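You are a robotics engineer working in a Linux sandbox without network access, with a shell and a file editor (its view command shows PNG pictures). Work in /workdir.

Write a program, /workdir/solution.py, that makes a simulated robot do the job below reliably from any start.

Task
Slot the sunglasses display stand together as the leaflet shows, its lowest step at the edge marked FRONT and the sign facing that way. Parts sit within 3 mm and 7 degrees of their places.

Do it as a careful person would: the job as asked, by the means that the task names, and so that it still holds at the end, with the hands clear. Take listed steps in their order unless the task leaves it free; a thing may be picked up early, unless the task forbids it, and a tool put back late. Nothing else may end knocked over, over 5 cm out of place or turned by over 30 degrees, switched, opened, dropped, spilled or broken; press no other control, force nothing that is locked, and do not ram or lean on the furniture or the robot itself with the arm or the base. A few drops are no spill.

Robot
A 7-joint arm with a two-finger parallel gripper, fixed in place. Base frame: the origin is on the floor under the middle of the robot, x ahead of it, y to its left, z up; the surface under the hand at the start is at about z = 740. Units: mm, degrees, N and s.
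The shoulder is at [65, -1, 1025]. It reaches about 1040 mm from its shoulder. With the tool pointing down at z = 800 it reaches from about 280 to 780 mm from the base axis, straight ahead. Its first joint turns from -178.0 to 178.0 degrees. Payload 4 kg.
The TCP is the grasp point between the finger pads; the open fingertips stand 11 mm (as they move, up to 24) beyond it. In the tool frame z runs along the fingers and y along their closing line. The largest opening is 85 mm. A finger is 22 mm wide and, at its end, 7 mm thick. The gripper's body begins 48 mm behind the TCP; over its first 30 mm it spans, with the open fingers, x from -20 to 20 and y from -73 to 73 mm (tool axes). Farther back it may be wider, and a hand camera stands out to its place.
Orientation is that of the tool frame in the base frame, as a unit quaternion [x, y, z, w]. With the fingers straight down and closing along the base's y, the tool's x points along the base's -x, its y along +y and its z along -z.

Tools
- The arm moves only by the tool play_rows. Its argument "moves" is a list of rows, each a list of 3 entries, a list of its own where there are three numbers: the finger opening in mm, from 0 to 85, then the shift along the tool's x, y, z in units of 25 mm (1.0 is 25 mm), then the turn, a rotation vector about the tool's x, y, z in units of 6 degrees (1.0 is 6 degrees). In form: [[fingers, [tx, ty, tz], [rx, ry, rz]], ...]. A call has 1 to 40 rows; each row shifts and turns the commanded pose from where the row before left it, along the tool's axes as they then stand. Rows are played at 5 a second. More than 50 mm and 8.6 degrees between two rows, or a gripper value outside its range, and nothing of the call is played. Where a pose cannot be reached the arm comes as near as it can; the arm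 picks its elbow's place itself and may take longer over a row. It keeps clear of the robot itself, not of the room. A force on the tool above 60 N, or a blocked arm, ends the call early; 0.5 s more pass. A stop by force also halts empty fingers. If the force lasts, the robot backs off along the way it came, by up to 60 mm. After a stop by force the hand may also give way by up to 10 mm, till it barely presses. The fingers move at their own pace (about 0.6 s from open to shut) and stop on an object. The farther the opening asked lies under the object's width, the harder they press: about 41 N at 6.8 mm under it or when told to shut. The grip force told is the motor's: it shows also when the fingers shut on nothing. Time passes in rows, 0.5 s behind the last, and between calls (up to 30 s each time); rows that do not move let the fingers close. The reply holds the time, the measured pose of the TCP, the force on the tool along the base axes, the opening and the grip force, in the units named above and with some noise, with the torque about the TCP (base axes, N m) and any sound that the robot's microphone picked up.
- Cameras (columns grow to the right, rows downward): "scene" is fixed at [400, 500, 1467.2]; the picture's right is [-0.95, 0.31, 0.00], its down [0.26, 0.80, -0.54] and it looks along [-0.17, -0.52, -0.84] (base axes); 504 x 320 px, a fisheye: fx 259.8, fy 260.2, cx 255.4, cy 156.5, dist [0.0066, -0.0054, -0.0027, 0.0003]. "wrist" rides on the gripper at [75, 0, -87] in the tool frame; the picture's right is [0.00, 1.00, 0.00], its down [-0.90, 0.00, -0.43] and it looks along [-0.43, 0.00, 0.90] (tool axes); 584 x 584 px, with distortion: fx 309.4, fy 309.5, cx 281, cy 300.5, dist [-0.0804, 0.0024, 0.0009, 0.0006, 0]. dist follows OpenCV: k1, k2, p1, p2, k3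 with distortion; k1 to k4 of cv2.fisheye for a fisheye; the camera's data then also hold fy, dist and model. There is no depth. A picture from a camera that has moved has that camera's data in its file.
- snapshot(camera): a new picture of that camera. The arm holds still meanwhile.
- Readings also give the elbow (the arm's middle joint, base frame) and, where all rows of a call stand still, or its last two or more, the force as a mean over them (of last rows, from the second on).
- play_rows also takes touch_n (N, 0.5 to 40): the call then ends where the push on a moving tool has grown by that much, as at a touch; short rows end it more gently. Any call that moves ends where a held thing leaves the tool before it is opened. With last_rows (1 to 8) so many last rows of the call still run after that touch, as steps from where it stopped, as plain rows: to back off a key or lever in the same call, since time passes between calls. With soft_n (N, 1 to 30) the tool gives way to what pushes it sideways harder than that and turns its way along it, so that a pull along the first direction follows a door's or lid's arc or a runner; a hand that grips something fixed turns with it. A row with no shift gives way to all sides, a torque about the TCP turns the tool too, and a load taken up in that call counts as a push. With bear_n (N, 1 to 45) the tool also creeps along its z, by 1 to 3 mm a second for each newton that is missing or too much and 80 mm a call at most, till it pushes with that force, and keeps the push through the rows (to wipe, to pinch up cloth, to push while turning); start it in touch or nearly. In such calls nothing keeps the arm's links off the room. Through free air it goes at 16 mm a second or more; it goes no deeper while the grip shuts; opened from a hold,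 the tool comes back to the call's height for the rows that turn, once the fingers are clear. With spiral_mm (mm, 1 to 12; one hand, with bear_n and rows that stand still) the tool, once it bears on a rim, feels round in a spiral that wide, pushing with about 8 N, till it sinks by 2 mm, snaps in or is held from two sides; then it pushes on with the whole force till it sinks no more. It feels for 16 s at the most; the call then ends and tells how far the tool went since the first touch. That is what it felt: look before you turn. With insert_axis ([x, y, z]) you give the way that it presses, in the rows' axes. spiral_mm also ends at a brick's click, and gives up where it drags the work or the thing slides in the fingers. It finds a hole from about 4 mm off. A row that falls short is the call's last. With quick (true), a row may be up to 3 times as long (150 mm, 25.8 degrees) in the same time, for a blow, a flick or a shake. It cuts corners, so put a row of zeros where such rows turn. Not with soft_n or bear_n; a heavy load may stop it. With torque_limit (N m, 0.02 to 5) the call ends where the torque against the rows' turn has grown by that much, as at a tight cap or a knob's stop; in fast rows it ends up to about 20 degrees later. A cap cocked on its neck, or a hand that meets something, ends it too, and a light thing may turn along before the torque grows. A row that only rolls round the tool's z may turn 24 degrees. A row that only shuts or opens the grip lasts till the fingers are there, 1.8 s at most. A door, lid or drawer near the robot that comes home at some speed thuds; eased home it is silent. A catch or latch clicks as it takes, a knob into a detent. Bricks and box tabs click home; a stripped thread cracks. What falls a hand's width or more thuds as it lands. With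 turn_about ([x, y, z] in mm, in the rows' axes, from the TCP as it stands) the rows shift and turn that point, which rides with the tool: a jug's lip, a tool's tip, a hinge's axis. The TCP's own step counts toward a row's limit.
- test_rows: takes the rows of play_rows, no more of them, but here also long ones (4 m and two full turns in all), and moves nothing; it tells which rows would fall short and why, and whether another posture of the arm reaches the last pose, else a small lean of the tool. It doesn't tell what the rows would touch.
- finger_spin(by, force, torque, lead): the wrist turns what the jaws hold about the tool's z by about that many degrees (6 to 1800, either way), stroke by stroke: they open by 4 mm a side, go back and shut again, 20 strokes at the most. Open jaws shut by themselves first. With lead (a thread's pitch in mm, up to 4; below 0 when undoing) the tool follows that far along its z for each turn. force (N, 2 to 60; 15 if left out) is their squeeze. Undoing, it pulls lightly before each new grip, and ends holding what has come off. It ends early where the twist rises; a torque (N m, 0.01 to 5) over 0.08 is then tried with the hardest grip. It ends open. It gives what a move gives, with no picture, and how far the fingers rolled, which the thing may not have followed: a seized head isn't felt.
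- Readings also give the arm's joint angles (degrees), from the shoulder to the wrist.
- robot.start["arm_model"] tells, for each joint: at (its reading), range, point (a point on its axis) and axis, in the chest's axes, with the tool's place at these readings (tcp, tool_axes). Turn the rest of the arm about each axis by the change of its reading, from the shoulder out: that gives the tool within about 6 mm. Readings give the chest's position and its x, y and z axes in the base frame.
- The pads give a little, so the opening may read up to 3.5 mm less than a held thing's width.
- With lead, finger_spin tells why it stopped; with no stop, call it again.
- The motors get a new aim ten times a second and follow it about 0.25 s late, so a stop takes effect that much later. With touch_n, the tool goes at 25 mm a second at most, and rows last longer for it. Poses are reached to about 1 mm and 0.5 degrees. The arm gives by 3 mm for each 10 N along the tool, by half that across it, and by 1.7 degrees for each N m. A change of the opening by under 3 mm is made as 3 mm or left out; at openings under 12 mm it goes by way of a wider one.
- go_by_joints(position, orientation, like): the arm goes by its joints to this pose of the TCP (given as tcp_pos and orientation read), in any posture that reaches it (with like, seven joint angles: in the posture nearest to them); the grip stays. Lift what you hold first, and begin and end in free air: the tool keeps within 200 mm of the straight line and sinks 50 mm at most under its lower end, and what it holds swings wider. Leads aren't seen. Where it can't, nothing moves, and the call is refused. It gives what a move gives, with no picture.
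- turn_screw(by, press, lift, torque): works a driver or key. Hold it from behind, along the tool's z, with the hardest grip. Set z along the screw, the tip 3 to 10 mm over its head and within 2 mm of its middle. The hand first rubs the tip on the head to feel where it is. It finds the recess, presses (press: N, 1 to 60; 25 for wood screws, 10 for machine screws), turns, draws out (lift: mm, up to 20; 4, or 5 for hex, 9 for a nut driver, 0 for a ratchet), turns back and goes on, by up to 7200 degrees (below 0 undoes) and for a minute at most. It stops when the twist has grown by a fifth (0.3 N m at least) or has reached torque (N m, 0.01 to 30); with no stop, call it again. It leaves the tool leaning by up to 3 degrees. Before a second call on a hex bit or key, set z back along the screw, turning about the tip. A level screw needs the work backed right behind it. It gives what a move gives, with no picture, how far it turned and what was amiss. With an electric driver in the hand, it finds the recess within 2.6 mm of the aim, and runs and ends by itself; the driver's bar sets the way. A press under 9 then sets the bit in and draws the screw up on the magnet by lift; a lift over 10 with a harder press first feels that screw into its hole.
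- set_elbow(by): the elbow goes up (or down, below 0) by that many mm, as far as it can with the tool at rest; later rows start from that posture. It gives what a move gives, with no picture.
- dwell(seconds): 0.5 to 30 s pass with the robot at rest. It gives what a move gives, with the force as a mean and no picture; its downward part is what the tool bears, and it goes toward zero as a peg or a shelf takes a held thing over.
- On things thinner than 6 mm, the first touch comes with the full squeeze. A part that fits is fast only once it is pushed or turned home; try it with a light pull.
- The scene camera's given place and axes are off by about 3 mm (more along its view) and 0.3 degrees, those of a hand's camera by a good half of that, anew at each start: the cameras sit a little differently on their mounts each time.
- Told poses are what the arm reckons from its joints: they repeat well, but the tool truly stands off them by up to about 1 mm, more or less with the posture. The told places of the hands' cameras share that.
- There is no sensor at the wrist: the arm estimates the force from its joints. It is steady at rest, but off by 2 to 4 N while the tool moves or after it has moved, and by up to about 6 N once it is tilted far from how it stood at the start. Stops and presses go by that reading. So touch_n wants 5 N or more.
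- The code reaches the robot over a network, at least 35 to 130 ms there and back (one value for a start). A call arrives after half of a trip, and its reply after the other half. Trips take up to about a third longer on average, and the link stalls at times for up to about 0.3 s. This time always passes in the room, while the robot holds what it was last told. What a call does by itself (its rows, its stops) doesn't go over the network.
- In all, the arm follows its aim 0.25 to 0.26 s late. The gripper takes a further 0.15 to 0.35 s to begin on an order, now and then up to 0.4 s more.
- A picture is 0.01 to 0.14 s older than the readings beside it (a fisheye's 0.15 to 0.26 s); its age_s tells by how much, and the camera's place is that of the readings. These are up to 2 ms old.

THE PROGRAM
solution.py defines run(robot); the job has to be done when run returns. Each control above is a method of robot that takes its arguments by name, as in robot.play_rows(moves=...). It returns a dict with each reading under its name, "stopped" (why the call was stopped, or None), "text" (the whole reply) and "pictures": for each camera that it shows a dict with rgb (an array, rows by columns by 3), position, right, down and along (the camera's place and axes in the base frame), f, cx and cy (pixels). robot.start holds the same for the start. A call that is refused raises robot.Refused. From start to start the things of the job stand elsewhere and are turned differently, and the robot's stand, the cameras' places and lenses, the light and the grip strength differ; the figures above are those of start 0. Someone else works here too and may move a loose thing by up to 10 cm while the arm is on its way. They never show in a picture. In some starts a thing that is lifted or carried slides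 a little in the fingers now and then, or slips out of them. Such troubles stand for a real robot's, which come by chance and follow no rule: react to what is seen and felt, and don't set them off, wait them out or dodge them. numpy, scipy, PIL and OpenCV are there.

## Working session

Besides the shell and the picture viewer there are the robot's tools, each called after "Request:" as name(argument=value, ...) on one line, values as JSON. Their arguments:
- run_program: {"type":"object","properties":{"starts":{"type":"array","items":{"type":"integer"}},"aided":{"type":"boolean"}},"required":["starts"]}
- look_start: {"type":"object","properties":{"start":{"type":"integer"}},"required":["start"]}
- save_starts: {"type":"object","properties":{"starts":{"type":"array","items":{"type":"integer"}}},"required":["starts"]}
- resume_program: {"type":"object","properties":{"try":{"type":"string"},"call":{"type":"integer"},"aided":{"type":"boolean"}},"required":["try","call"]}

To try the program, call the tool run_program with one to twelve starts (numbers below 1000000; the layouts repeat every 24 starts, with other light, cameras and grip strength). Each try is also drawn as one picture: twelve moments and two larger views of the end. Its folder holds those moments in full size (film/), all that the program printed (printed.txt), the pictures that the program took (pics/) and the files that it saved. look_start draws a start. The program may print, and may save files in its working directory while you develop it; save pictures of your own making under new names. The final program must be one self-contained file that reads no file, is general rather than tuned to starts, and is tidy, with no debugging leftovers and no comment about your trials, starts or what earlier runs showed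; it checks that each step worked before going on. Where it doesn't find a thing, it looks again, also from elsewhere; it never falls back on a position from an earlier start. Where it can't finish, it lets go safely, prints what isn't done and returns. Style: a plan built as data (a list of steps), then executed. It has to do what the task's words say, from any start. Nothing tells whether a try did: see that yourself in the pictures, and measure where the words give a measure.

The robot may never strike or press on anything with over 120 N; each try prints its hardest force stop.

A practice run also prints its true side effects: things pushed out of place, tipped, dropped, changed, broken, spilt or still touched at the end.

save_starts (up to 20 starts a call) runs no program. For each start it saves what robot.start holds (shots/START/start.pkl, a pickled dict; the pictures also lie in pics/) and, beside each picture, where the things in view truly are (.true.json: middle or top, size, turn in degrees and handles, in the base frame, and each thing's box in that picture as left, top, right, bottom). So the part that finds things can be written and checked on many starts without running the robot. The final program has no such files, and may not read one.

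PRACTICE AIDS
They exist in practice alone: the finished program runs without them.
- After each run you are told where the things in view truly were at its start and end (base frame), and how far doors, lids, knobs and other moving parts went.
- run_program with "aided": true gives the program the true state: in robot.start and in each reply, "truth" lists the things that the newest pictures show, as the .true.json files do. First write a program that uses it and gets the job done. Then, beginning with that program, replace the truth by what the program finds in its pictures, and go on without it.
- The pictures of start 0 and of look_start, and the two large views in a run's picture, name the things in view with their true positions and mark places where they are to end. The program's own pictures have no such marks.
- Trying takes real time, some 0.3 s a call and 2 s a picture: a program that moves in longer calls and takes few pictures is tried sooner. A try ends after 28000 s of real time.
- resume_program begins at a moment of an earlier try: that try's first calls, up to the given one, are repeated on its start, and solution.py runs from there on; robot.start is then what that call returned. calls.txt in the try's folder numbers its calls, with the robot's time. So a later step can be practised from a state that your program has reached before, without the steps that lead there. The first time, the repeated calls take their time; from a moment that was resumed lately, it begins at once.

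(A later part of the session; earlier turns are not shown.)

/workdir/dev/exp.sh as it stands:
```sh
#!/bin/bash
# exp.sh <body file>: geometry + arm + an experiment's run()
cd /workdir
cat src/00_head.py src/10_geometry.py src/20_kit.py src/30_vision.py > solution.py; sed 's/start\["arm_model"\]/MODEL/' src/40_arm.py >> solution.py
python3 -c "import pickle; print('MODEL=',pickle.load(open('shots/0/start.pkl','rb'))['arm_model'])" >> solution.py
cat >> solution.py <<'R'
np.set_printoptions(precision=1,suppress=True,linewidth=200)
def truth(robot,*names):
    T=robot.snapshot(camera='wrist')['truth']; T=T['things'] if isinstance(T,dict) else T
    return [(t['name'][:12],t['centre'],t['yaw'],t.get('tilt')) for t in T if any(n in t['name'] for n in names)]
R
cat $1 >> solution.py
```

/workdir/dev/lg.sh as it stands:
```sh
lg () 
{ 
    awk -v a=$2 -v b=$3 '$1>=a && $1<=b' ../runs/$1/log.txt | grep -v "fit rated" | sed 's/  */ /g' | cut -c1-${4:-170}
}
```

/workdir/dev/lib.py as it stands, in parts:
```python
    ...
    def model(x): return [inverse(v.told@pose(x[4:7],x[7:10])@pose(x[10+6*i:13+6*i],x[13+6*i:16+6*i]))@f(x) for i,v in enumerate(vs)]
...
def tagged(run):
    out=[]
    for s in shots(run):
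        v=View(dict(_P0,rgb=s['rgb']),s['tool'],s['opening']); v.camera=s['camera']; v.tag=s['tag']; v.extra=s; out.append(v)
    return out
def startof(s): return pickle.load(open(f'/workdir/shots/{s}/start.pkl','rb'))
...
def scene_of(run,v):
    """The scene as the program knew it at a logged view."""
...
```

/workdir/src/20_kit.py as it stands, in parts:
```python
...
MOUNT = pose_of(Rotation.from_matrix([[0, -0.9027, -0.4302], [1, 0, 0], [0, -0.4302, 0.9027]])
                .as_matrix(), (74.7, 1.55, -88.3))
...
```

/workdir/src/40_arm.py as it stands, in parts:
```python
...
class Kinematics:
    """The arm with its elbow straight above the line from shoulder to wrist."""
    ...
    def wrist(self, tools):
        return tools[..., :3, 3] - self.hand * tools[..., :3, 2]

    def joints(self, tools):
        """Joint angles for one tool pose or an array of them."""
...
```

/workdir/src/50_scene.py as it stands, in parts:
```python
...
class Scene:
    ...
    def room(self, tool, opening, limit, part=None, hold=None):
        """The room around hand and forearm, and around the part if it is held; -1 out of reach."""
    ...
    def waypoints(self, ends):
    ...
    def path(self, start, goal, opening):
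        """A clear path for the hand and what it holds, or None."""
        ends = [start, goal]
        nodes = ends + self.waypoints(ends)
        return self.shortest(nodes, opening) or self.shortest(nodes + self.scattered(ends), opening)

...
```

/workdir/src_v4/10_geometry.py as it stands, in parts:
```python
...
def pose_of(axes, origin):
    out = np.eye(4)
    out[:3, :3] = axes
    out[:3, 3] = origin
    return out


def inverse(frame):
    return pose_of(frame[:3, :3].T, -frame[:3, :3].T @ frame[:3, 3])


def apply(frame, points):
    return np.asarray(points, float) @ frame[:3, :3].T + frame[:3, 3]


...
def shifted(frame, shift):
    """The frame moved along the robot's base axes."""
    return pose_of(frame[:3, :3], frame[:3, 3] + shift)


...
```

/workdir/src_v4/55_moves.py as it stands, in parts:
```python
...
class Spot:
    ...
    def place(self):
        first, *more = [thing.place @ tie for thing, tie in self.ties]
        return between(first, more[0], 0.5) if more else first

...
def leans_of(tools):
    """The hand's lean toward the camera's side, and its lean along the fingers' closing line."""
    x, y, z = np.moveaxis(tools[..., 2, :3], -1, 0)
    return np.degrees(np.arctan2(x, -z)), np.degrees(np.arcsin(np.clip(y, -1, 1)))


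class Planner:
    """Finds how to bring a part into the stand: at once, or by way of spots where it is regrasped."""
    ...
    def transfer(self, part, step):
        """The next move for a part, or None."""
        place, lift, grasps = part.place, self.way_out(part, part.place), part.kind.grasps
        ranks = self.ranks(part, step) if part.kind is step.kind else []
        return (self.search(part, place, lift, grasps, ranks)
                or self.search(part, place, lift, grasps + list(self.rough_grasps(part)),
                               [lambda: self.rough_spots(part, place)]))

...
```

```bash
cd /workdir/dev; . lg.sh; lg 026_start11 1192 1215 200 | grep -v " fit " | head -14; echo; lg 026_start138 75 112 200 | grep -v " fit "; echo; lg 026_start102 405 480 200 | grep -v " fit " | head -24
```

```text
1192.4 grip 18 -> 18.0 0.0
1195.8 look#115 accept<put<carry
1195.8 NOT shown home sign 1
1201.1 went 1 [ 294. 451. 1006.] q [ 100. 15. 22. 118. 64. 31. -101.] w 18.0
1201.1 look#116 look_at<looks<confirm
1201.1 NOT shown home sign 1
1203.5 TROUBLE move<follow<travel<look_at the hand did not get to its place
1204.7 grip 30 -> 30.1 0.2
1206.3 TROUBLE move<follow<travel<look_at the hand did not get to its place
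1207.1 grip 30 -> 30.1 0.0
1208.7 TROUBLE move<follow<travel<look_at the hand did not get to its place
1209.5 grip 30 -> 30.1 0.1
1211.1 TROUBLE move<follow<travel<look_at the hand did not get to its place
1211.9 grip 30 -> 30.1 0.0

 76.8 look#9 accept<put<carry
 76.8 DONE left side
 76.8 transfer right side lean [25. 0.] > [25. 0.] w 24 40 tcp in part [ 66. -1. 162.] lift [ 0. 0. 32.] to stand [349. 470. 747.] up [0. 0. 1.]
 78.1 grip 40 -> 40.0 0.0
 83.1 went 1 [160. 733. 968.] q [ 96. 50. 22. 49. -3. 61. -33.] w 40.0
 83.1 look#10 take<carry<advance
 87.0 play glide<feel<take 11 z 913.0 aim 913.8 F [0.7, 2.4, 2.3] w 40.0 0.1 []
 88.2 grip 0 -> 24.8 26.9
 90.1 play glide<feel<lift 6 z 945.2 aim 945.8 F [1.0, 0.5, -2.0] w 24.8 26.7 []
 90.1 took True
 93.0 play glide<move<follow 9 stopped in row 8: the arm was blocked (arm near the robot's body); the z 1070.1 aim 1115.8 F [0.2, -0.3, -0.7] w 24.8 26.7 []
 93.0 TROUBLE move<follow<travel<aim_at a move was stopped in row 8: the arm was blocked (arm near the robot's body); the commanded pose is now the measured one
 95.7 went 1 [126. 690. 946.] q [ 99. 44. 16. 65. 5. 52. -41.] w 24.8
 95.7 look#11 aim_at<put<free_hand
 95.7 hold [ 0.05 0.26 -0.01] [ 0.16 -0.32 -0.14]
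 99.2 play glide<feel<lower 19 stopped in row 6: the force on the tool changed by as much as was aske z 934.5 aim 901.2 F [-1.7, 1.0, 1.1] w 24.8 26.7 []
 100.4 play glide<lower<put 3 z 930.7 aim 930.5 F [-1.9, 2.8, 2.0] w 24.8 27.1 []
 101.2 play glide<lower<put 1 z 930.6 aim 930.0 F [-1.9, 2.7, 2.1] w 24.8 26.9 []
 104.3 play glide<feel<lower 15 stopped in row 13: the force on the tool changed by as much as was ask z 913.2 aim 901.2 F [1.3, 1.1, 0.6] w 24.8 27.1 []
 105.5 play glide<lower<put 3 z 913.0 aim 909.3 F [2.1, -0.7, 6.3] w 24.8 26.7 []
 106.5 play glide<lower<put 2 z 913.0 aim 912.3 F [2.3, 0.6, 2.3] w 24.8 26.5 []
 106.5 lower True above home -0.2
 107.7 grip 40 -> 40.0 0.0
 112.0 grip 30 -> 29.9 0.1

 405.5 play glide<feel<travel 15 z 871.1 aim 870.8 F [1.6, 0.2, -0.5] w 20.0 41.8 []
 405.5 slow path 7.7
 416.8 play glide<feel<travel 15 z 941.7 aim 940.8 F [1.6, 0.6, -1.3] w 20.0 41.4 []
 416.8 slow path 8.0
 428.4 play glide<feel<travel 15 z 1013.1 aim 1010.8 F [0.6, 0.3, -1.8] w 20.0 41.5 []
 428.4 slow path 8.2
 440.2 play glide<feel<travel 15 z 1083.4 aim 1080.8 F [-0.3, 0.2, -2.2] w 20.0 42.1 []
 440.2 TROUBLE travel<aim_at<put<carry there is no clear way for the hand
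 440.2 slow path 7.9
 440.2 TROUBLE travel<aim_at<put<free_hand there is no clear way for the hand
 460.0 went 2 [642. -24. 802.] q [ 8. 54. -3. 72. 30. 62. 62.] w 20.0
 462.8 play glide<feel<let_down 16 stopped in row 11: the force on the tool changed by as much as was ask z 768.9 aim 740.0 F [-0.8, -0.9, 0.1] w 20.0 42.1 []
 464.8 grip 29 -> 29.1 0.1
 469.1 grip 30 -> 29.1 0.1
 477.9 went 1 [ 161. 565. 1079.] q [77. 29. -3. 62. -1. 78. 12.] w 29.1
 477.9 look#46 look_at<survey<carry_out
```

```bash
cd /workdir/dev; . lg.sh; lg 026_start102 370 400 220 | grep -v " fit " | tail -12;  grep -E " (9[0-3]|120[1-6])\.[0-9] s" ../runs/026_start138/calls.txt ../runs/026_start11/calls.txt | cut -c8-; cat > e.py <<'E'
def run(robot):
    print(robot.start['text'])
E
./exp.sh dev/e.py
```

```text
 377.7 went 1 [537. 26. 841.] q [ 17. 36. 22. 99. -17. 47. 1.] w 18.0
 377.7 look#44 look_at<looks<inspect_rest
 377.7 settle red nose rest True [575. -35.9 750.4] up [-0.95 -0. -0.33]
 377.7 transfer red nose rest lean [-24. 0.] > [71. 0.] w 20 29 tcp in part [-19. 0. 19.] lift [ 0. 0. 32.] to table [298. 310. 742.] up [-0.2 0. 1. ]
 380.0 grip 29 -> 28.8 0.1
 387.6 went 2 [567. -64. 823.] q [ -9. 44. 20. 92. -45. 59. -52.] w 28.8
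 387.6 look#45 take<carry<advance
 391.3 play glide<feel<take 11 z 768.8 aim 768.8 F [1.5, -0.3, 0.6] w 28.8 0.0 []
 392.7 grip 0 -> 20.0 41.6
 394.5 play glide<feel<lift 6 z 801.2 aim 800.8 F [1.0, 0.2, -1.9] w 20.0 42.1 []
 394.5 took True
 394.5 slow path 7.4
/026_start138/calls.txt:61 90.1 s play_rows
/026_start138/calls.txt:62 93.0 s play_rows
/026_start11/calls.txt:60 91.3 s play_rows
/026_start11/calls.txt:61 92.7 s play_rows
/026_start11/calls.txt:62 92.8 s snapshot
/026_start11/calls.txt:63 93.7 s play_rows
/026_start11/calls.txt:699 1201.1 s play_rows
/026_start11/calls.txt:700 1201.2 s snapshot
/026_start11/calls.txt:701 1202.8 s play_rows
/026_start11/calls.txt:702 1203.5 s play_rows
/026_start11/calls.txt:703 1204.7 s play_rows
/026_start11/calls.txt:704 1205.5 s play_rows
/026_start11/calls.txt:705 1206.3 s play_rows
```

Request:
resume_program(try="026_start138", call=62, aided=true)

```text
start 138: the program ran to its end; ended at 93 s after 0 calls; force stops 0; side effects: display side is still touched; picture: runs/028_start138/film.png
truly, at the start (base frame, mm): stepped side middle [76.0, 732.0, 838.0], turned -129.0 degrees; stepped side middle [127.0, 794.0, 838.0], turned -129.0 degrees; cross rail middle [546.0, 245.0, 767.0], turned -55.0 degrees; red nose rest middle [497.0, 178.0, 772.0], turned 73.0 degrees; cross rail middle [594.0, 278.0, 767.0], turned -55.0 degrees; yellow nose rest middle [426.0, 196.0, 750.0], turned 131.0 degrees; cross rail middle [641.0, 312.0, 767.0], turned -55.0 degrees; blue nose rest middle [517.0, 219.0, 772.0], turned -69.0 degrees; header sign middle [23.0, 666.0, 785.0], turned -39.0 degrees; left display stand parts board middle [73.0, 728.0, 757.0], turned -39.0 degrees; display base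 middle [300.0, 519.0, 749.0], turned -45.0 degrees
truly, at the end (base frame, mm): stepped side middle [250.0, 568.0, 832.0], turned -45.0 degrees; stepped side middle [121.0, 661.0, 993.0], turned -129.0 degrees; cross rail middle [546.0, 245.0, 767.0], turned -55.0 degrees; red nose rest middle [497.0, 178.0, 772.0], turned 73.0 degrees; cross rail middle [594.0, 278.0, 767.0], turned -55.0 degrees; yellow nose rest middle [426.0, 196.0, 750.0], turned 131.0 degrees; cross rail middle [641.0, 312.0, 767.0], turned -55.0 degrees; blue nose rest middle [517.0, 219.0, 772.0], turned -69.0 degrees; header sign middle [23.0, 666.0, 785.0], turned -39.0 degrees; left display stand parts board middle [73.0, 728.0, 757.0], turned -39.0 degrees; display base middle [300.0, 519.0, 749.0], turned -45.0 degrees; display stand leaflet middle [460.0, 807.0, 873.0], turned -30.0 degrees
clock: 93.0
tcp_pos: [169.6, 618.6, 1070.0]
orientation: [0.879, 0.422, 0.199, -0.097]
force: [0.2, -0.3, -0.7]
ft_torque: [0.07, 0.01, -0.2]
grip_width: 24.8
finger_force: 26.1
joint angles: [96.5, 29.1, 16.9, 69.6, 5.7, 60.4, -33.9]
elbow: [41.8, 204.9, 1392.0]
joints allow a turn about the tool's z of: [10.0, -230.0]
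chest position: [0.3, -0.3, 1024.8]
chest axes: [[1.0, 0.0, 0.0], [0.0, 1.0, 0.0002], [0.0, -0.0002, 1.0]]
stops so far: 1
stopped in row 8: the arm was blocked (arm near the robot's body); the commanded pose is now the measured one
```

```bash
cd /workdir/dev; cat > t.py <<'E'
from lib import *
run='026_start102'; vs=tagged(run); v=vs[45]; sc=scene_of(run,v); part=[p for p in sc.loose if p.kind.name.startswith('red')][0]
pl=Planner(sc)
for rep in range(3):
    g,lift,spot=pl.transfer(part,PLAN[5]); sc.loose.remove(part); sc.load=part; part.hold=inverse(g.hand)
    a=shifted(part.place@g.hand,lift); b=shifted(spot.place@g.hand,spot.rise)
    print(a[:3,3],sc.model.joints(a),b[:3,3],np.round(leans_of(b)),sc.model.joints(b),sc.room(b,20,15,part,part.hold), sc.path(a,b,20) is not None)
    sc.loose.append(part); sc.load=None
for p in sc.waypoints([b,b])[:45]: print(p[:3,3].round(),sc.model.joints(p).round(),round(sc.room(p,20,15),1))
E
python3 t.py
```

```text
[573.65 -40.75 800.72] [-18.63  45.39   0.    93.44 -33.27  47.7  -62.89] [281.59 302.42 787.18] [71.  0.] [105.1   71.83  -0.   139.72 100.08  73.81 146.98] 15.0 False
[573.65 -40.75 800.72] [-18.63  45.39   0.    93.44 -33.27  47.7  -62.89] [281.59 302.42 787.18] [71.  0.] [105.1   71.83  -0.   139.72 100.08  73.81 146.98] 15.0 False
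[573.65 -40.75 800.72] [-18.63  45.39   0.    93.44 -33.27  47.7  -62.89] [281.59 302.42 787.18] [71.  0.] [105.1   71.83  -0.   139.72 100.08  73.81 146.98] 15.0 False
[236. 290. 803.] [116.  68.  -0. 140.  89.  68. 149.] 15.0
[172. 273. 826.] [131.  62.  -0. 138.  72.  63. 159.] -1.0
[261. 380. 787.] [105.  66.  -0. 127.  94.  71. 166.] -1.0
[305. 216. 787.] [105.  88.  -0. 153. 107.  81. 118.] -1.0
[331. 119. 787.] [105. 126.  -0. 165. 108.  97.  70.] -1.0
[261. 380. 832.] [105.  59.  -0. 129.  93.  71. 172.] -1.0
[282. 302. 832.] [105.  63.  -0. 143.  99.  73. 152.] 15.0
[305. 216. 832.] [105.  80.  -0. 159. 106.  80. 120.] -1.0
[331. 119. 832.] [105. 154.  -0. 180.  99. 107.  28.] -1.0
[261. 380. 887.] [105.  49.  -0. 131.  90.  71. 180.] -1.0
[282. 302. 887.] [105.  51.  -0. 146.  96.  72. 162.] -1.0
[305. 216. 887.] [105.  67.  -0. 163. 105.  78. 128.] -1.0
[331. 119. 887.] [105. 129.  -0. 180. 105. 102.  52.] -1.0
[261. 380. 957.] [ 105.   36.   -0.  132.   86.   71. -167.] -1.0
[282. 302. 957.] [105.  34.  -0. 146.  90.  71. 180.] -1.0
[305. 216. 957.] [105.  40.  -0. 164.  98.  73. 155.] -1.0
[331. 119. 957.] [105.  54.  -0. 180. 105.  79. 125.] -1.0
[ 261.  380. 1037.] [ 105.   23.   -0.  128.   80.   74. -150.] 15.0
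[ 282.  302. 1037.] [ 105.   16.   -0.  142.   82.   73. -157.] -1.0
[ 305.  216. 1037.] [ 105.    8.   -0.  156.   85.   72. -164.] -1.0
[ 331.  119. 1037.] [ 105.   -3.   -0.  171.   86.   72. -167.] -1.0
[261. 380. 787.] [ 62.  37.   0. 109.   0.  34. -47.] 15.0
[305. 216. 787.] [ 41.  30.   0. 128.   0.  22. -26.] 15.0
[331. 119. 787.] [ 24.  28.   0. 134.   0.  18.  -9.] -1.0
[261. 380. 832.] [ 62.  32.   0. 107.   0.  41. -47.] 15.0
[282. 302. 832.] [ 54.  27.   0. 117.   0.  35. -39.] 15.0
[305. 216. 832.] [ 41.  23.   0. 126.   0.  31. -26.] 15.0
[331. 119. 832.] [ 24.  21.   0. 131.   0.  28.  -9.] 15.0
[261. 380. 887.] [ 62.  27.   0. 104.   0.  50. -47.] 15.0
[282. 302. 887.] [ 54.  21.   0. 114.   0.  45. -39.] 15.0
[305. 216. 887.] [ 41.  16.   0. 122.   0.  42. -26.] 15.0
[331. 119. 887.] [ 24.  13.   0. 127.   0.  41.  -9.] 15.0
[261. 380. 957.] [ 62.  21.   0.  97.   0.  62. -47.] 15.0
[282. 302. 957.] [ 54.  15.   0. 107.   0.  58. -39.] 15.0
[305. 216. 957.] [ 41.   9.   0. 115.   0.  56. -26.] 15.0
[331. 119. 957.] [ 24.   5.   0. 119.   0.  56.  -9.] 15.0
[ 261.  380. 1037.] [ 62.  17.   0.  87.   0.  75. -47.] 15.0
[ 282.  302. 1037.] [ 54.  10.   0.  97.   0.  73. -39.] 15.0
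[ 305.  216. 1037.] [ 41.   4.   0. 104.   0.  72. -26.] 15.0
[ 331.  119. 1037.] [ 24.  -0.   0. 109.   0.  72.  -9.] 15.0
[236. 290. 803.] [116.  68.  -0. 140.  89.  68. 149.] 15.0
[172. 273. 826.] [131.  62.  -0. 138.  72.  63. 159.] -1.0
[261. 380. 787.] [105.  66.  -0. 127.  94.  71. 166.] -1.0
[305. 216. 787.] [105.  88.  -0. 153. 107.  81. 118.] -1.0
[331. 119. 787.] [105. 126.  -0. 165. 108.  97.  70.] -1.0
```

```bash
cd /workdir/dev; python3 - <<'E'
from lib import *
for s in (138,11,0,1,2,3,17,102,117):
    st=startof(s); K=Kinematics(st); print(s,st['pictures']['scene']['position'],K.shoulder,round(K.hand),round(K.upper),round(K.fore))
T=pose_of(Rotation.from_quat([0.879,0.422,0.199,-0.097]).as_matrix(),[169.6,618.6,1070]); K=Kinematics(startof(138)); print(K.wrist(T),K.joints(T),apply(T@MOUNT,(0,0,0)))
print([k for k in startof(0)])
E
cat > e.py <<'E'
def run(robot):
    print(robot.start['text'])
E
./exp.sh dev/e.py
```

```text
138 [  50.   650.  1307.2] [  60.3   -0.1 1024.8] 310 421 314
11 [ 220.   650.  1307.2] [  60.    -0.1 1024.8] 310 421 314
0 [ 400.   500.  1467.2] [  60.1   -0.1 1024.8] 310 421 314
1 [ 220.   500.  1467.2] [  60.     0.1 1024.7] 310 421 314
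2 [ 400.   650.  1307.2] [  60.     0.  1024.8] 310 421 314
3 [ 220.   500.  1467.2] [  59.9    0.  1024.9] 310 421 314
17 [ 400.   650.  1307.2] [  60.    -0.1 1024.9] 310 421 314
102 [ 220.   500.  1467.2] [  59.9    0.  1024.9] 310 421 314
117 [ 220.   650.  1307.1] [  60.    -0.1 1024.8] 310 421 314
[  86.64  513.81 1349.16] [ 87.07  28.89   0.    69.17  16.53  61.66 -41.05] [ 189.31  640.28 1181.9 ]
['stopped', 'text', 'clock', 'tcp_pos', 'orientation', 'force', 'ft_torque', 'grip_width', 'finger_force', 'joint angles', 'elbow', 'chest position', 'chest axes', 'pictures', 'arm_model']
```

View /workdir/runs/028_start138/film.png

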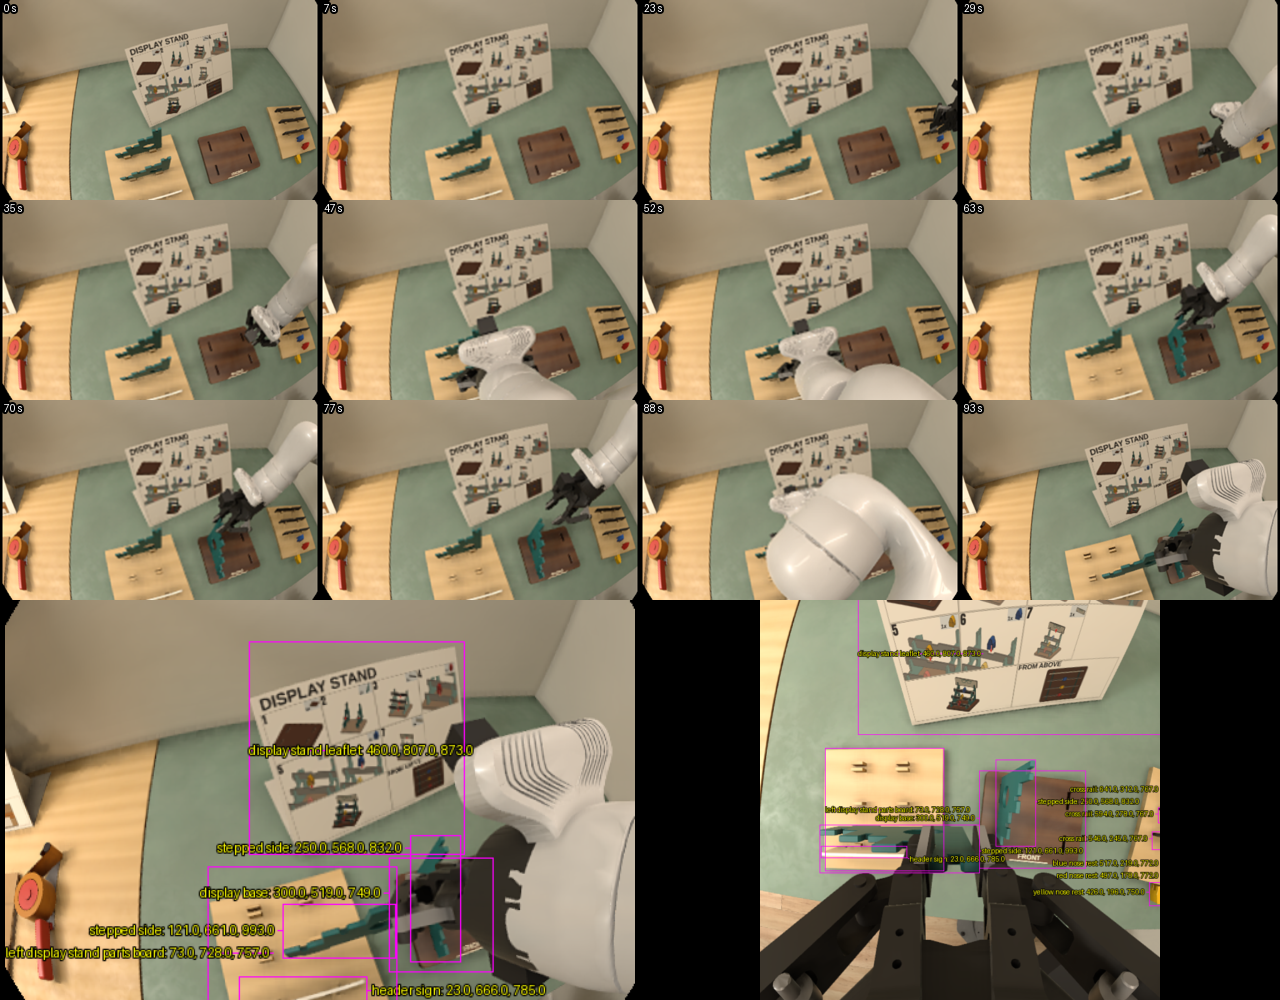

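Request:
resume_program(try="026_start11", call=702, aided=true)

```text
start 11: the program ran to its end; ended at 1203 s after 0 calls; force stops 0; side effects: none; picture: runs/029_start11/film.png
truly, at the start (base frame, mm): stepped side middle [143.0, 657.0, 838.0], turned -154.0 degrees; stepped side middle [215.0, 692.0, 838.0], turned -154.0 degrees; cross rail middle [567.0, 188.0, 767.0], turned -49.0 degrees; red nose rest middle [446.0, 193.0, 772.0], turned -176.0 degrees; cross rail middle [611.0, 227.0, 767.0], turned -49.0 degrees; yellow nose rest middle [496.0, 67.0, 750.0], turned 130.0 degrees; cross rail middle [654.0, 265.0, 767.0], turned -49.0 degrees; blue nose rest middle [498.0, 282.0, 772.0], turned 50.0 degrees; header sign middle [67.0, 619.0, 785.0], turned -64.0 degrees; display base middle [406.0, 413.0, 749.0], turned -45.0 degrees; right display stand parts board middle [582.0, 201.0, 751.0], turned -49.0 degrees
truly, at the end (base frame, mm): stepped side middle [455.0, 364.0, 832.0], turned -45.0 degrees; stepped side middle [357.0, 463.0, 832.0], turned -45.0 degrees; cross rail middle [367.0, 374.0, 786.0], turned -45.0 degrees; red nose rest middle [367.0, 374.0, 801.0], turned 135.0 degrees; cross rail middle [397.0, 404.0, 824.0], turned 135.0 degrees; yellow nose rest middle [216.0, 386.0, 750.0], turned 3.0 degrees; cross rail middle [428.0, 435.0, 862.0], turned 135.0 degrees; blue nose rest middle [507.0, 274.0, 772.0], turned 48.0 degrees; header sign middle [452.0, 460.0, 922.0], turned -45.0 degrees
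clock: 1202.8
tcp_pos: [298.7, 445.6, 1211.5]
orientation: [0.888, 0.246, 0.375, -0.104]
force: [1.3, 2.1, -0.5]
ft_torque: [0.12, 0.52, -0.48]
grip_width: 18.0
finger_force: 0.2
joint angles: [80.7, 2.9, -0.7, 90.3, 39.4, 60.3, -62.2]
elbow: [68.9, 20.0, 1445.0]
joints allow a turn about the tool's z of: [110.0, -230.0]
chest position: [-0.0, -0.1, 1024.8]
chest axes: [[1.0, 0.0, 0.0], [0.0, 1.0, 0.0], [0.0, 0.0, 1.0]]
```

```bash
cd /workdir; ls; wc -l src/*; cat dev/mk.sh; cat src/00_head.py src/10_geometry.py src/20_kit.py
```

```text
dev
pics
runs
shots
solution.py
src
src_v1
src_v2
src_v3
src_v4
start0
    19 src/00_head.py
   194 src/10_geometry.py
   171 src/20_kit.py
   192 src/30_vision.py
   262 src/35_finding.py
   160 src/40_arm.py
    95 src/45_plan.py
   190 src/50_scene.py
   236 src/55_moves.py
   451 src/60_survey.py
   274 src/70_job.py
  2244 total
#!/bin/bash
# mk.sh [final | drop indices, e.g. 0 3 8] [upto=N]
cd /workdir
python3 - "$@" <<'Q'
import glob,sys
s='\n\n\n'.join(open(f).read().strip('\n') for f in sorted(glob.glob('src/*.py')))+'\n'
if 'final' not in sys.argv:
    s+='\n_DROPS=%r\n'%[int(a) for a in sys.argv[1:] if a.isdigit()]
    s+=''.join('PLAN_%s\n'%a for a in sys.argv[1:] if '=' in a)+open('dev/debug.py').read()
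open('solution.py','w').write(s); compile(s,'solution.py','exec'); print(len(s.split('\n')),'lines')
Q
"""Slots the sunglasses display stand together."""

import collections
import contextlib
import functools
import itertools

import cv2
import numpy as np
from scipy.ndimage import gaussian_filter1d, grey_dilation
from scipy.sparse.csgraph import dijkstra
from scipy.spatial import ConvexHull
from scipy.spatial.transform import Rotation


class Trouble(Exception):
    """A step did not work out; it may be tried again."""


# ---------------------------------------------------------------- poses

X, Y, Z = np.eye(3)


def pose(shift=(0, 0, 0), turn=(0, 0, 0)):
    """A 4 x 4 pose from a shift (mm) and a rotation vector (degrees)."""
    out = np.eye(4)
    out[:3, :3] = cv2.Rodrigues(np.radians(np.array(turn, float)))[0]
    out[:3, 3] = shift
    return out


def flat(x, y, z, yaw=0.0):
    return pose((x, y, z), (0, 0, yaw))


HALF_TURN = flat(0, 0, 0, 180)


def pose_of(axes, origin):
    out = np.eye(4)
    out[:3, :3] = axes
    out[:3, 3] = origin
    return out


def inverse(frame):
    return pose_of(frame[:3, :3].T, -frame[:3, :3].T @ frame[:3, 3])


def apply(frame, points):
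    return np.asarray(points, float) @ frame[:3, :3].T + frame[:3, 3]


def turn_of(frame):
    return Rotation.from_matrix(frame[:3, :3]).as_rotvec(degrees=True)


def yaw_of(vector):
    return float(np.degrees(np.arctan2(vector[1], vector[0])))


def heading(yaw):
    return np.array([np.cos(np.radians(yaw)), np.sin(np.radians(yaw)), 0.0])


def wrap(angle):
    return (angle + 180.0) % 360.0 - 180.0


def unit(vector):
    return np.asarray(vector, float) / np.linalg.norm(vector)


def shifted(frame, shift):
    """The frame moved along the robot's base axes."""
    return pose_of(frame[:3, :3], frame[:3, 3] + shift)


def gap(one, other):
    """Distance (mm) and angle (degrees) between two poses, or arrays of them."""
    trace = (one[..., :3, :3] * other[..., :3, :3]).sum((-1, -2))
    return (np.linalg.norm(one[..., :3, 3] - other[..., :3, 3], axis=-1),
            np.degrees(np.arccos(np.clip((trace - 1) / 2, -1, 1))))


def way_length(one, other):
    distance, angle = gap(one, other)
    return distance + 3.0 * angle


def between(one, other, share):
    turn = turn_of(inverse(one) @ other) * share
    return shifted(one @ pose(turn=turn), (other[:3, 3] - one[:3, 3]) * share)


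def hand_pose(position, yaw, lean=0.0):
    """Fingers down, camera toward yaw; lean swings the fingertips toward the camera's side."""
    return flat(*position, yaw) @ pose(turn=(180, 0, 0)) @ pose(turn=(0, lean, 0))


# ---------------------------------------------------------------- shapes

def box(xs, ys, zs):
    """A convex solid as its corners."""
    return np.array(list(itertools.product(xs, ys, zs)), float)


def prism(outline, half):
    """A convex solid from an outline in x and z, half thick to either side."""
    return np.array([(x, y, z) for x, z in outline for y in (-half, half)], float)


def mirrored(outline):
    return list(outline) + [(-x, z) for x, z in reversed(outline)]


def ring(points):
    return list(zip(points, list(points[1:]) + [points[0]]))


def arc(centre, radius, first, last, steps=4):
    angles = np.radians(np.linspace(first, last, steps + 1))
    return [(centre[0] + radius * np.cos(a), centre[1] + radius * np.sin(a)) for a in angles]


def plate_edges(outline, half, across=()):
    """The edges round both faces of a plate, and those across it at the given corners."""
    rims = [ring([(x, y, z) for x, z in outline]) for y in (-half, half)]
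    return rims[0] + rims[1] + [((x, -half, z), (x, half, z)) for x, z in across]


class Shape:
    """A rigid thing: points along the edges that a camera sees, and convex solids."""

    def __init__(self, edges, solids, spacing=3.0):
        points, tangents = [np.zeros((0, 3))], [np.zeros((0, 3))]
        for first, last in np.array(edges, float).reshape(-1, 2, 3):
            length = np.linalg.norm(last - first)
            if length > 3.5:
                count = max(int(length / spacing), 4 if length > 5.5 else 1)
                along = 1.3 + (length - 2.6) * (np.arange(count) + 0.5) / count
                points.append(first + np.outer(along, unit(last - first)))
                tangents.append(np.tile(unit(last - first), (count, 1)))
        self.points, self.tangents = np.vstack(points), np.vstack(tangents)
        self.solids = solids
        faces = [np.unique(ConvexHull(s).equations.round(6), axis=0) for s in solids]
        most = max(len(f) for f in faces)
        self.faces = np.array([np.vstack([f] + [f[:1]] * (most - len(f))) for f in faces])
        self.corners = np.vstack(solids)
        self.low, self.high = self.corners.min(0), self.corners.max(0)
        self.middle = (self.low + self.high) / 2
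        self.radius = np.linalg.norm(self.corners - self.middle, axis=1).max()

    def skin(self):
        """Points along the edges of the solids."""
        points = [self.corners]
        for solid, faces in zip(self.solids, self.faces):
            on = np.abs(solid @ faces[:, :3].T + faces[:, 3]) < 1e-2
            on = on[:, np.unique(faces, axis=0, return_index=True)[1]]
            for i, j in itertools.combinations(range(len(solid)), 2):
                if (on[i] & on[j]).sum() > 1:
                    length = np.linalg.norm(solid[i] - solid[j])
                    points.append(np.linspace(solid[i], solid[j], min(int(length / 5), 30) + 2)[1:-1])
        return np.vstack(points)

    def nearness(self, points, limit):
        """The least distance of any of the points from the shape, up to the limit."""
        near = points[((points > self.low - limit) & (points < self.high + limit)).all(1)]
        return min(self.distance(near).min(), limit) if len(near) else limit

    def heights(self, points):
        return np.tensordot(points, self.faces[..., :3], (-1, -1)) + self.faces[..., 3]

    def distance(self, points):
        """How far points lie outside the shape, at least; below 0 inside."""
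        return self.heights(points).max(-1).min(-1)

    def hides(self, points, eye, margin):
        """Which points are hidden from the eye by the shape, grown by the margin."""
        start, end = self.heights(points) - margin, self.heights(eye) - margin
        cut = start / np.where(np.abs(start - end) < 1e-9, 1e-9, start - end)
        enters = np.where(start > 0, np.where(end > 0, 2.0, cut), 0.0).max(-1)
        leaves = np.where((end > 0) & (start <= 0), cut, 1.0).min(-1)
        return (enters < leaves).any(-1)


class Plate(Shape):
    """A flat shape in x and z, with points spread evenly over its face."""

    def __init__(self, outline, half, across, solids, holes=()):
        rims = [edge for hole in holes for edge in plate_edges(hole, half)]
        super().__init__(plate_edges(outline, half, across) + rims, solids)
        counts = np.arange(170) + 0.5
        spread = np.c_[counts / len(counts), np.full(len(counts), 0.5), counts * 0.618034 % 1]
        contours = [np.array(contour, np.float32) for contour in (outline, *holes)]
        self.face = np.array([
            (x, y, z) for x, y, z in self.low + spread * (self.high - self.low)
            if sum(cv2.pointPolygonTest(contour, (x, z), False) > 0 for contour in contours) == 1])


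def clearance(shape, place, others, limit, least=-np.inf):
    """The room between a shape and other things (shape, pose), exact between least and limit."""
    for other, where in others:
        if limit < least:
            break
        relative = inverse(where) @ place
        middle = apply(relative, shape.middle)
        if np.linalg.norm(middle - middle.clip(other.low, other.high)) < shape.radius + limit:
            limit = other.nearness(apply(relative, shape.skin), limit)
            limit = shape.nearness(apply(inverse(relative), other.skin), limit)
    return limit
# ---------------------------------------------------------------- the kit
# Each part's frame has x along its length, y through its thickness, z up from its foot.

TABLE_Z = 740.0
HALF = 3.0
BASE_TOP = 18.0
BOARD_TOP = 12.0
SPAN = 70.0
TAB = 13.2
STEPS = ((-78, -56, 53.5), (-34, -12, 91.5), (10, 32, 129.5), (54, 66, 171.5))
NOTCH_HALF = 3.6
SIDE_NOTCH = 14.0
CROSS_NOTCH = 16.0
SEAT = 22.0
REST_SLOT = 12.0
SIDE_FOOT = 6.6
CROSS_FOOT = -29.1

# A holder on a parts board: two pairs of blocks at -x and x, along a slot at y.
Holder = collections.namedtuple("Holder", "x y half height")
RAIL_HOLDERS = [Holder(50, y, 7, 10) for y in (-20, 38, 96)]
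SIDE_HOLDERS = [Holder(45, y, 12, 22) for y in (5, 85)]
SIGN_HOLDERS = [Holder(50, -80, 7, 10)]


def make_base():
    corners = ((93, 76), (-93, 76), (-93, -76), (93, -76))
    outline = [p for k, c in enumerate(corners) for p in arc(c, 12, 90 * k, 90 * k + 90)]
    edges = ring([(x, y, BASE_TOP) for x, y in outline])
    for x, y in itertools.product((-SPAN, SPAN), (-45, 45)):
        edges += ring([(x + 3.6 * i, y + 18.7 * j, BASE_TOP)
                       for i, j in ((-1, -1), (1, -1), (1, 1), (-1, 1))])
    solids = [box((-105, 105), (-88, 88), (0, SIDE_FOOT))]
    solids += [box(xs, (-88, 88), (0, BASE_TOP)) for xs in ((-105, -73.6), (-66.4, 66.4), (73.6, 105))]
    solids += [box((-105, 105), ys, (0, BASE_TOP)) for ys in ((-88, -63.7), (-26.3, 26.3), (63.7, 88))]
    return Shape(edges, solids, 4.0)


def make_side():
    outline, across, solids = [], [], []
    ends = [first for first, _, _ in STEPS[1:]] + [78]
    for (first, notch, top), last in zip(STEPS, ends):
        floor, left, right = top - SIDE_NOTCH, notch - NOTCH_HALF, notch + NOTCH_HALF
        outline += [(first, top), (left - 1, top), (left, top - 3), (left, floor),
                    (right, floor), (right, top - 3), (right + 1, top), (last, top)]
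        across += [(first, top), (left - 1, top), (right + 1, top)]
        solids += [box((first, left), (-HALF, HALF), (TAB, top)),
                   box((right, min(last + 1, 78)), (-HALF, HALF), (TAB, top)),
                   box((first, 78), (-HALF, HALF), (TAB, floor))]
    foot = [(78, TAB), (63, TAB), (63, 3), (61, 0), (29, 0), (27, 3), (27, TAB)]
    solids += [box((x - 18, x + 18), (-HALF, HALF), (0, TAB + 1)) for x in (-45, 45)]
    return Plate(outline + mirrored(foot), HALF, across + [(78, STEPS[-1][2])], solids,
                 [arc((36, 61), 20, 0, 360, 18)[:-1]])


def make_cross(height, radius, seat):
    """A rail or the sign: a plate with two notches from below, and a seat on top or none."""
    left, right = SPAN - NOTCH_HALF, SPAN + NOTCH_HALF
    half = [(left - 1, 0), (left, 3), (left, CROSS_NOTCH), (right, CROSS_NOTCH), (right, 3),
            (right + 1, 0)] + arc((92 - radius, radius), radius, -90, 0, 2)
    half += arc((92 - radius, height - radius), radius, 0, 90, 3)
    across = [(92 - 0.03 * radius, height - 0.8 * radius)]
    if seat:
        half += [(13, height), (12, height - 2), (12, SEAT)]
        across += [(13, height)]
    top = [(92, height - radius), (92 - radius, height)]
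    solids = [box((-left, left), (-HALF, HALF), (0, SEAT if seat else height))]
    for way in (-1, 1):
        inner = 12 if seat else 0
        solids += [prism([(way * x, z) for x, z in piece], HALF) for piece in (
            [(inner, height), (inner, CROSS_NOTCH), (92, CROSS_NOTCH)] + top,
            [(right, 0), (92 - radius, 0), (92, radius), (92, CROSS_NOTCH + 1), (right, CROSS_NOTCH + 1)])]
    return Plate(mirrored(half), HALF, mirrored(across), solids)


def make_rest():
    """A slotted block under a wedge that overhangs it a little; its two gables are flat."""
    half = [(10.2, 0), (10.2, 17.5), (10.9, 19.2), (4, 38.7), (2.8, 39.8)]
    edges = plate_edges(mirrored(half), 9.75, mirrored([(10.8, 18.6), (3.5, 39.5)]))
    slot = mirrored([(9.75, 0), (3.9, 0), (3.4, 2), (3.4, REST_SLOT)])
    for x in (-10.2, 10.2):
        points = [(x, y, z) for y, z in slot]
        edges += list(zip(points, points[1:]))
    return Shape(edges, [prism(mirrored(half[:2] + [(10.2, 20)]), 9.75),
                         prism(mirrored([(10.3, 17.7)] + half[2:]), 9.75)], 2.0)


def make_board(holders):
    """A parts board with blocks that hold plates upright."""
    def rim(xs, ys, z):
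        return ring([(xs[i], ys[j], z) for i, j in ((0, 0), (1, 0), (1, 1), (0, 1))])

    solids = [box((-125, 125), (-125, 125), (0, BOARD_TOP))]
    edges = rim((-125, 125), (-125, 125), BOARD_TOP)
    for (x, y, half, height), i, j in itertools.product(holders, (-1, 1), (-1, 1)):
        xs, ys = (i * x - half, i * x + half), (y + j * 3.6, y + j * 11.6)
        solids.append(box(xs, ys, (BOARD_TOP, BOARD_TOP + height)))
        edges += rim(xs, ys, BOARD_TOP + height)
    return Shape(edges, solids, 5.0)


def make_leaflet():
    """A folded sheet that stands like a tent; its frame lies in the middle of its front foot."""
    front = ring([(-210, 0, 0), (210, 0, 0), (210, 96, 265), (-210, 96, 265)])
    tent = [(x, y, z) for x in (-210, 210) for y, z in ((0, 0), (96, 265), (193, 0))]
    return Shape(front, [np.array(tent, float)], 8.0)


def stance(shape, turn):
    """The pose in which a shape, so turned, rests on a level with its middle over the origin."""
    turned = pose(turn=turn)
    x, y, _ = apply(turned, shape.middle)
    return shifted(turned, (-x, -y, -apply(turned, shape.corners)[:, 2].min()))


LEAFLET = make_leaflet()
BASE = make_base()
SIDE = make_side()
RAIL = make_cross(30, 3, seat=True)
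SIGN = make_cross(66, 5, seat=False)
REST = make_rest()
REST_STANCES = [stance(REST, turn) for turn in ((0, 0, 0), (90, 0, 0), (0, 90, 0), (0, 109, 0))]
RAIL_BOARD = make_board(RAIL_HOLDERS)
SIDE_BOARD = make_board(SIGN_HOLDERS + SIDE_HOLDERS)


# ---------------------------------------------------------------- the hand

MOUNT = pose_of(Rotation.from_matrix([[0, -0.9027, -0.4302], [1, 0, 0], [0, -0.4302, 0.9027]])
                .as_matrix(), (74.7, 1.55, -88.3))
PAD_LENGTH = 37.5


def fingertip(opening):
    """How far the fingertips stand beyond the TCP."""
    return min(np.sqrt(57.15 ** 2 - (opening / 2 - 4.9) ** 2) - 32.1, 24.0)


@functools.cache
def hand_shape(opening):
    """The fingers, their links and the palm, with the rims of the pads as edges."""
    inner, tip = opening / 2, fingertip(opening)
    edges, solids = [], [box((-20, 20), (-40, 40), (-80, -48))]
    for way in (-1, 1):
        def piece(half, outline):
            return np.array([(x, way * y, z) for x in (-half, half) for y, z in outline])

        root = tip - PAD_LENGTH
        solids += [
            piece(11, [(inner, tip), (inner + 7, tip), (inner + 7, root), (inner, root)]),
            piece(8, [(inner, tip - 3), (inner + 12, tip - 3), (inner + 16, root), (inner, root)]),
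            piece(19.5, [(inner + 1, root - 2), (inner + 15, root), (19, -70), (5, -70)]),
            piece(14, [(inner + 4, root), (inner + 30, root - 6), (inner + 33, root - 14),
                       (62 + inner / 4, -78), (10, -78)])]
        edges += ring([(x, way * inner, z) for x, z in ((11, root), (11, tip), (-11, tip), (-11, root))])
    return Shape(edges, solids, 2.0)


def drum(radius, zs):
    return np.array([(x, y, z) for x, y in arc((0, 0), radius, 0, 360, 10)[:-1] for z in zs])


HAND_BULK = [drum(43, (-78, -150)), drum(50, (-150, -350)),
             apply(MOUNT, box((-26, 26), (-26, 26), (-34, 4))),
             box((30, 85), (-26, 26), (-150, -105)), box((30, 90), (-52, 52), (-215, -150))]


@functools.cache
def hand_hull(opening):
    """The whole hand, with its camera and the wrist behind it."""
    return Shape([], hand_shape(opening).solids + HAND_BULK)
```

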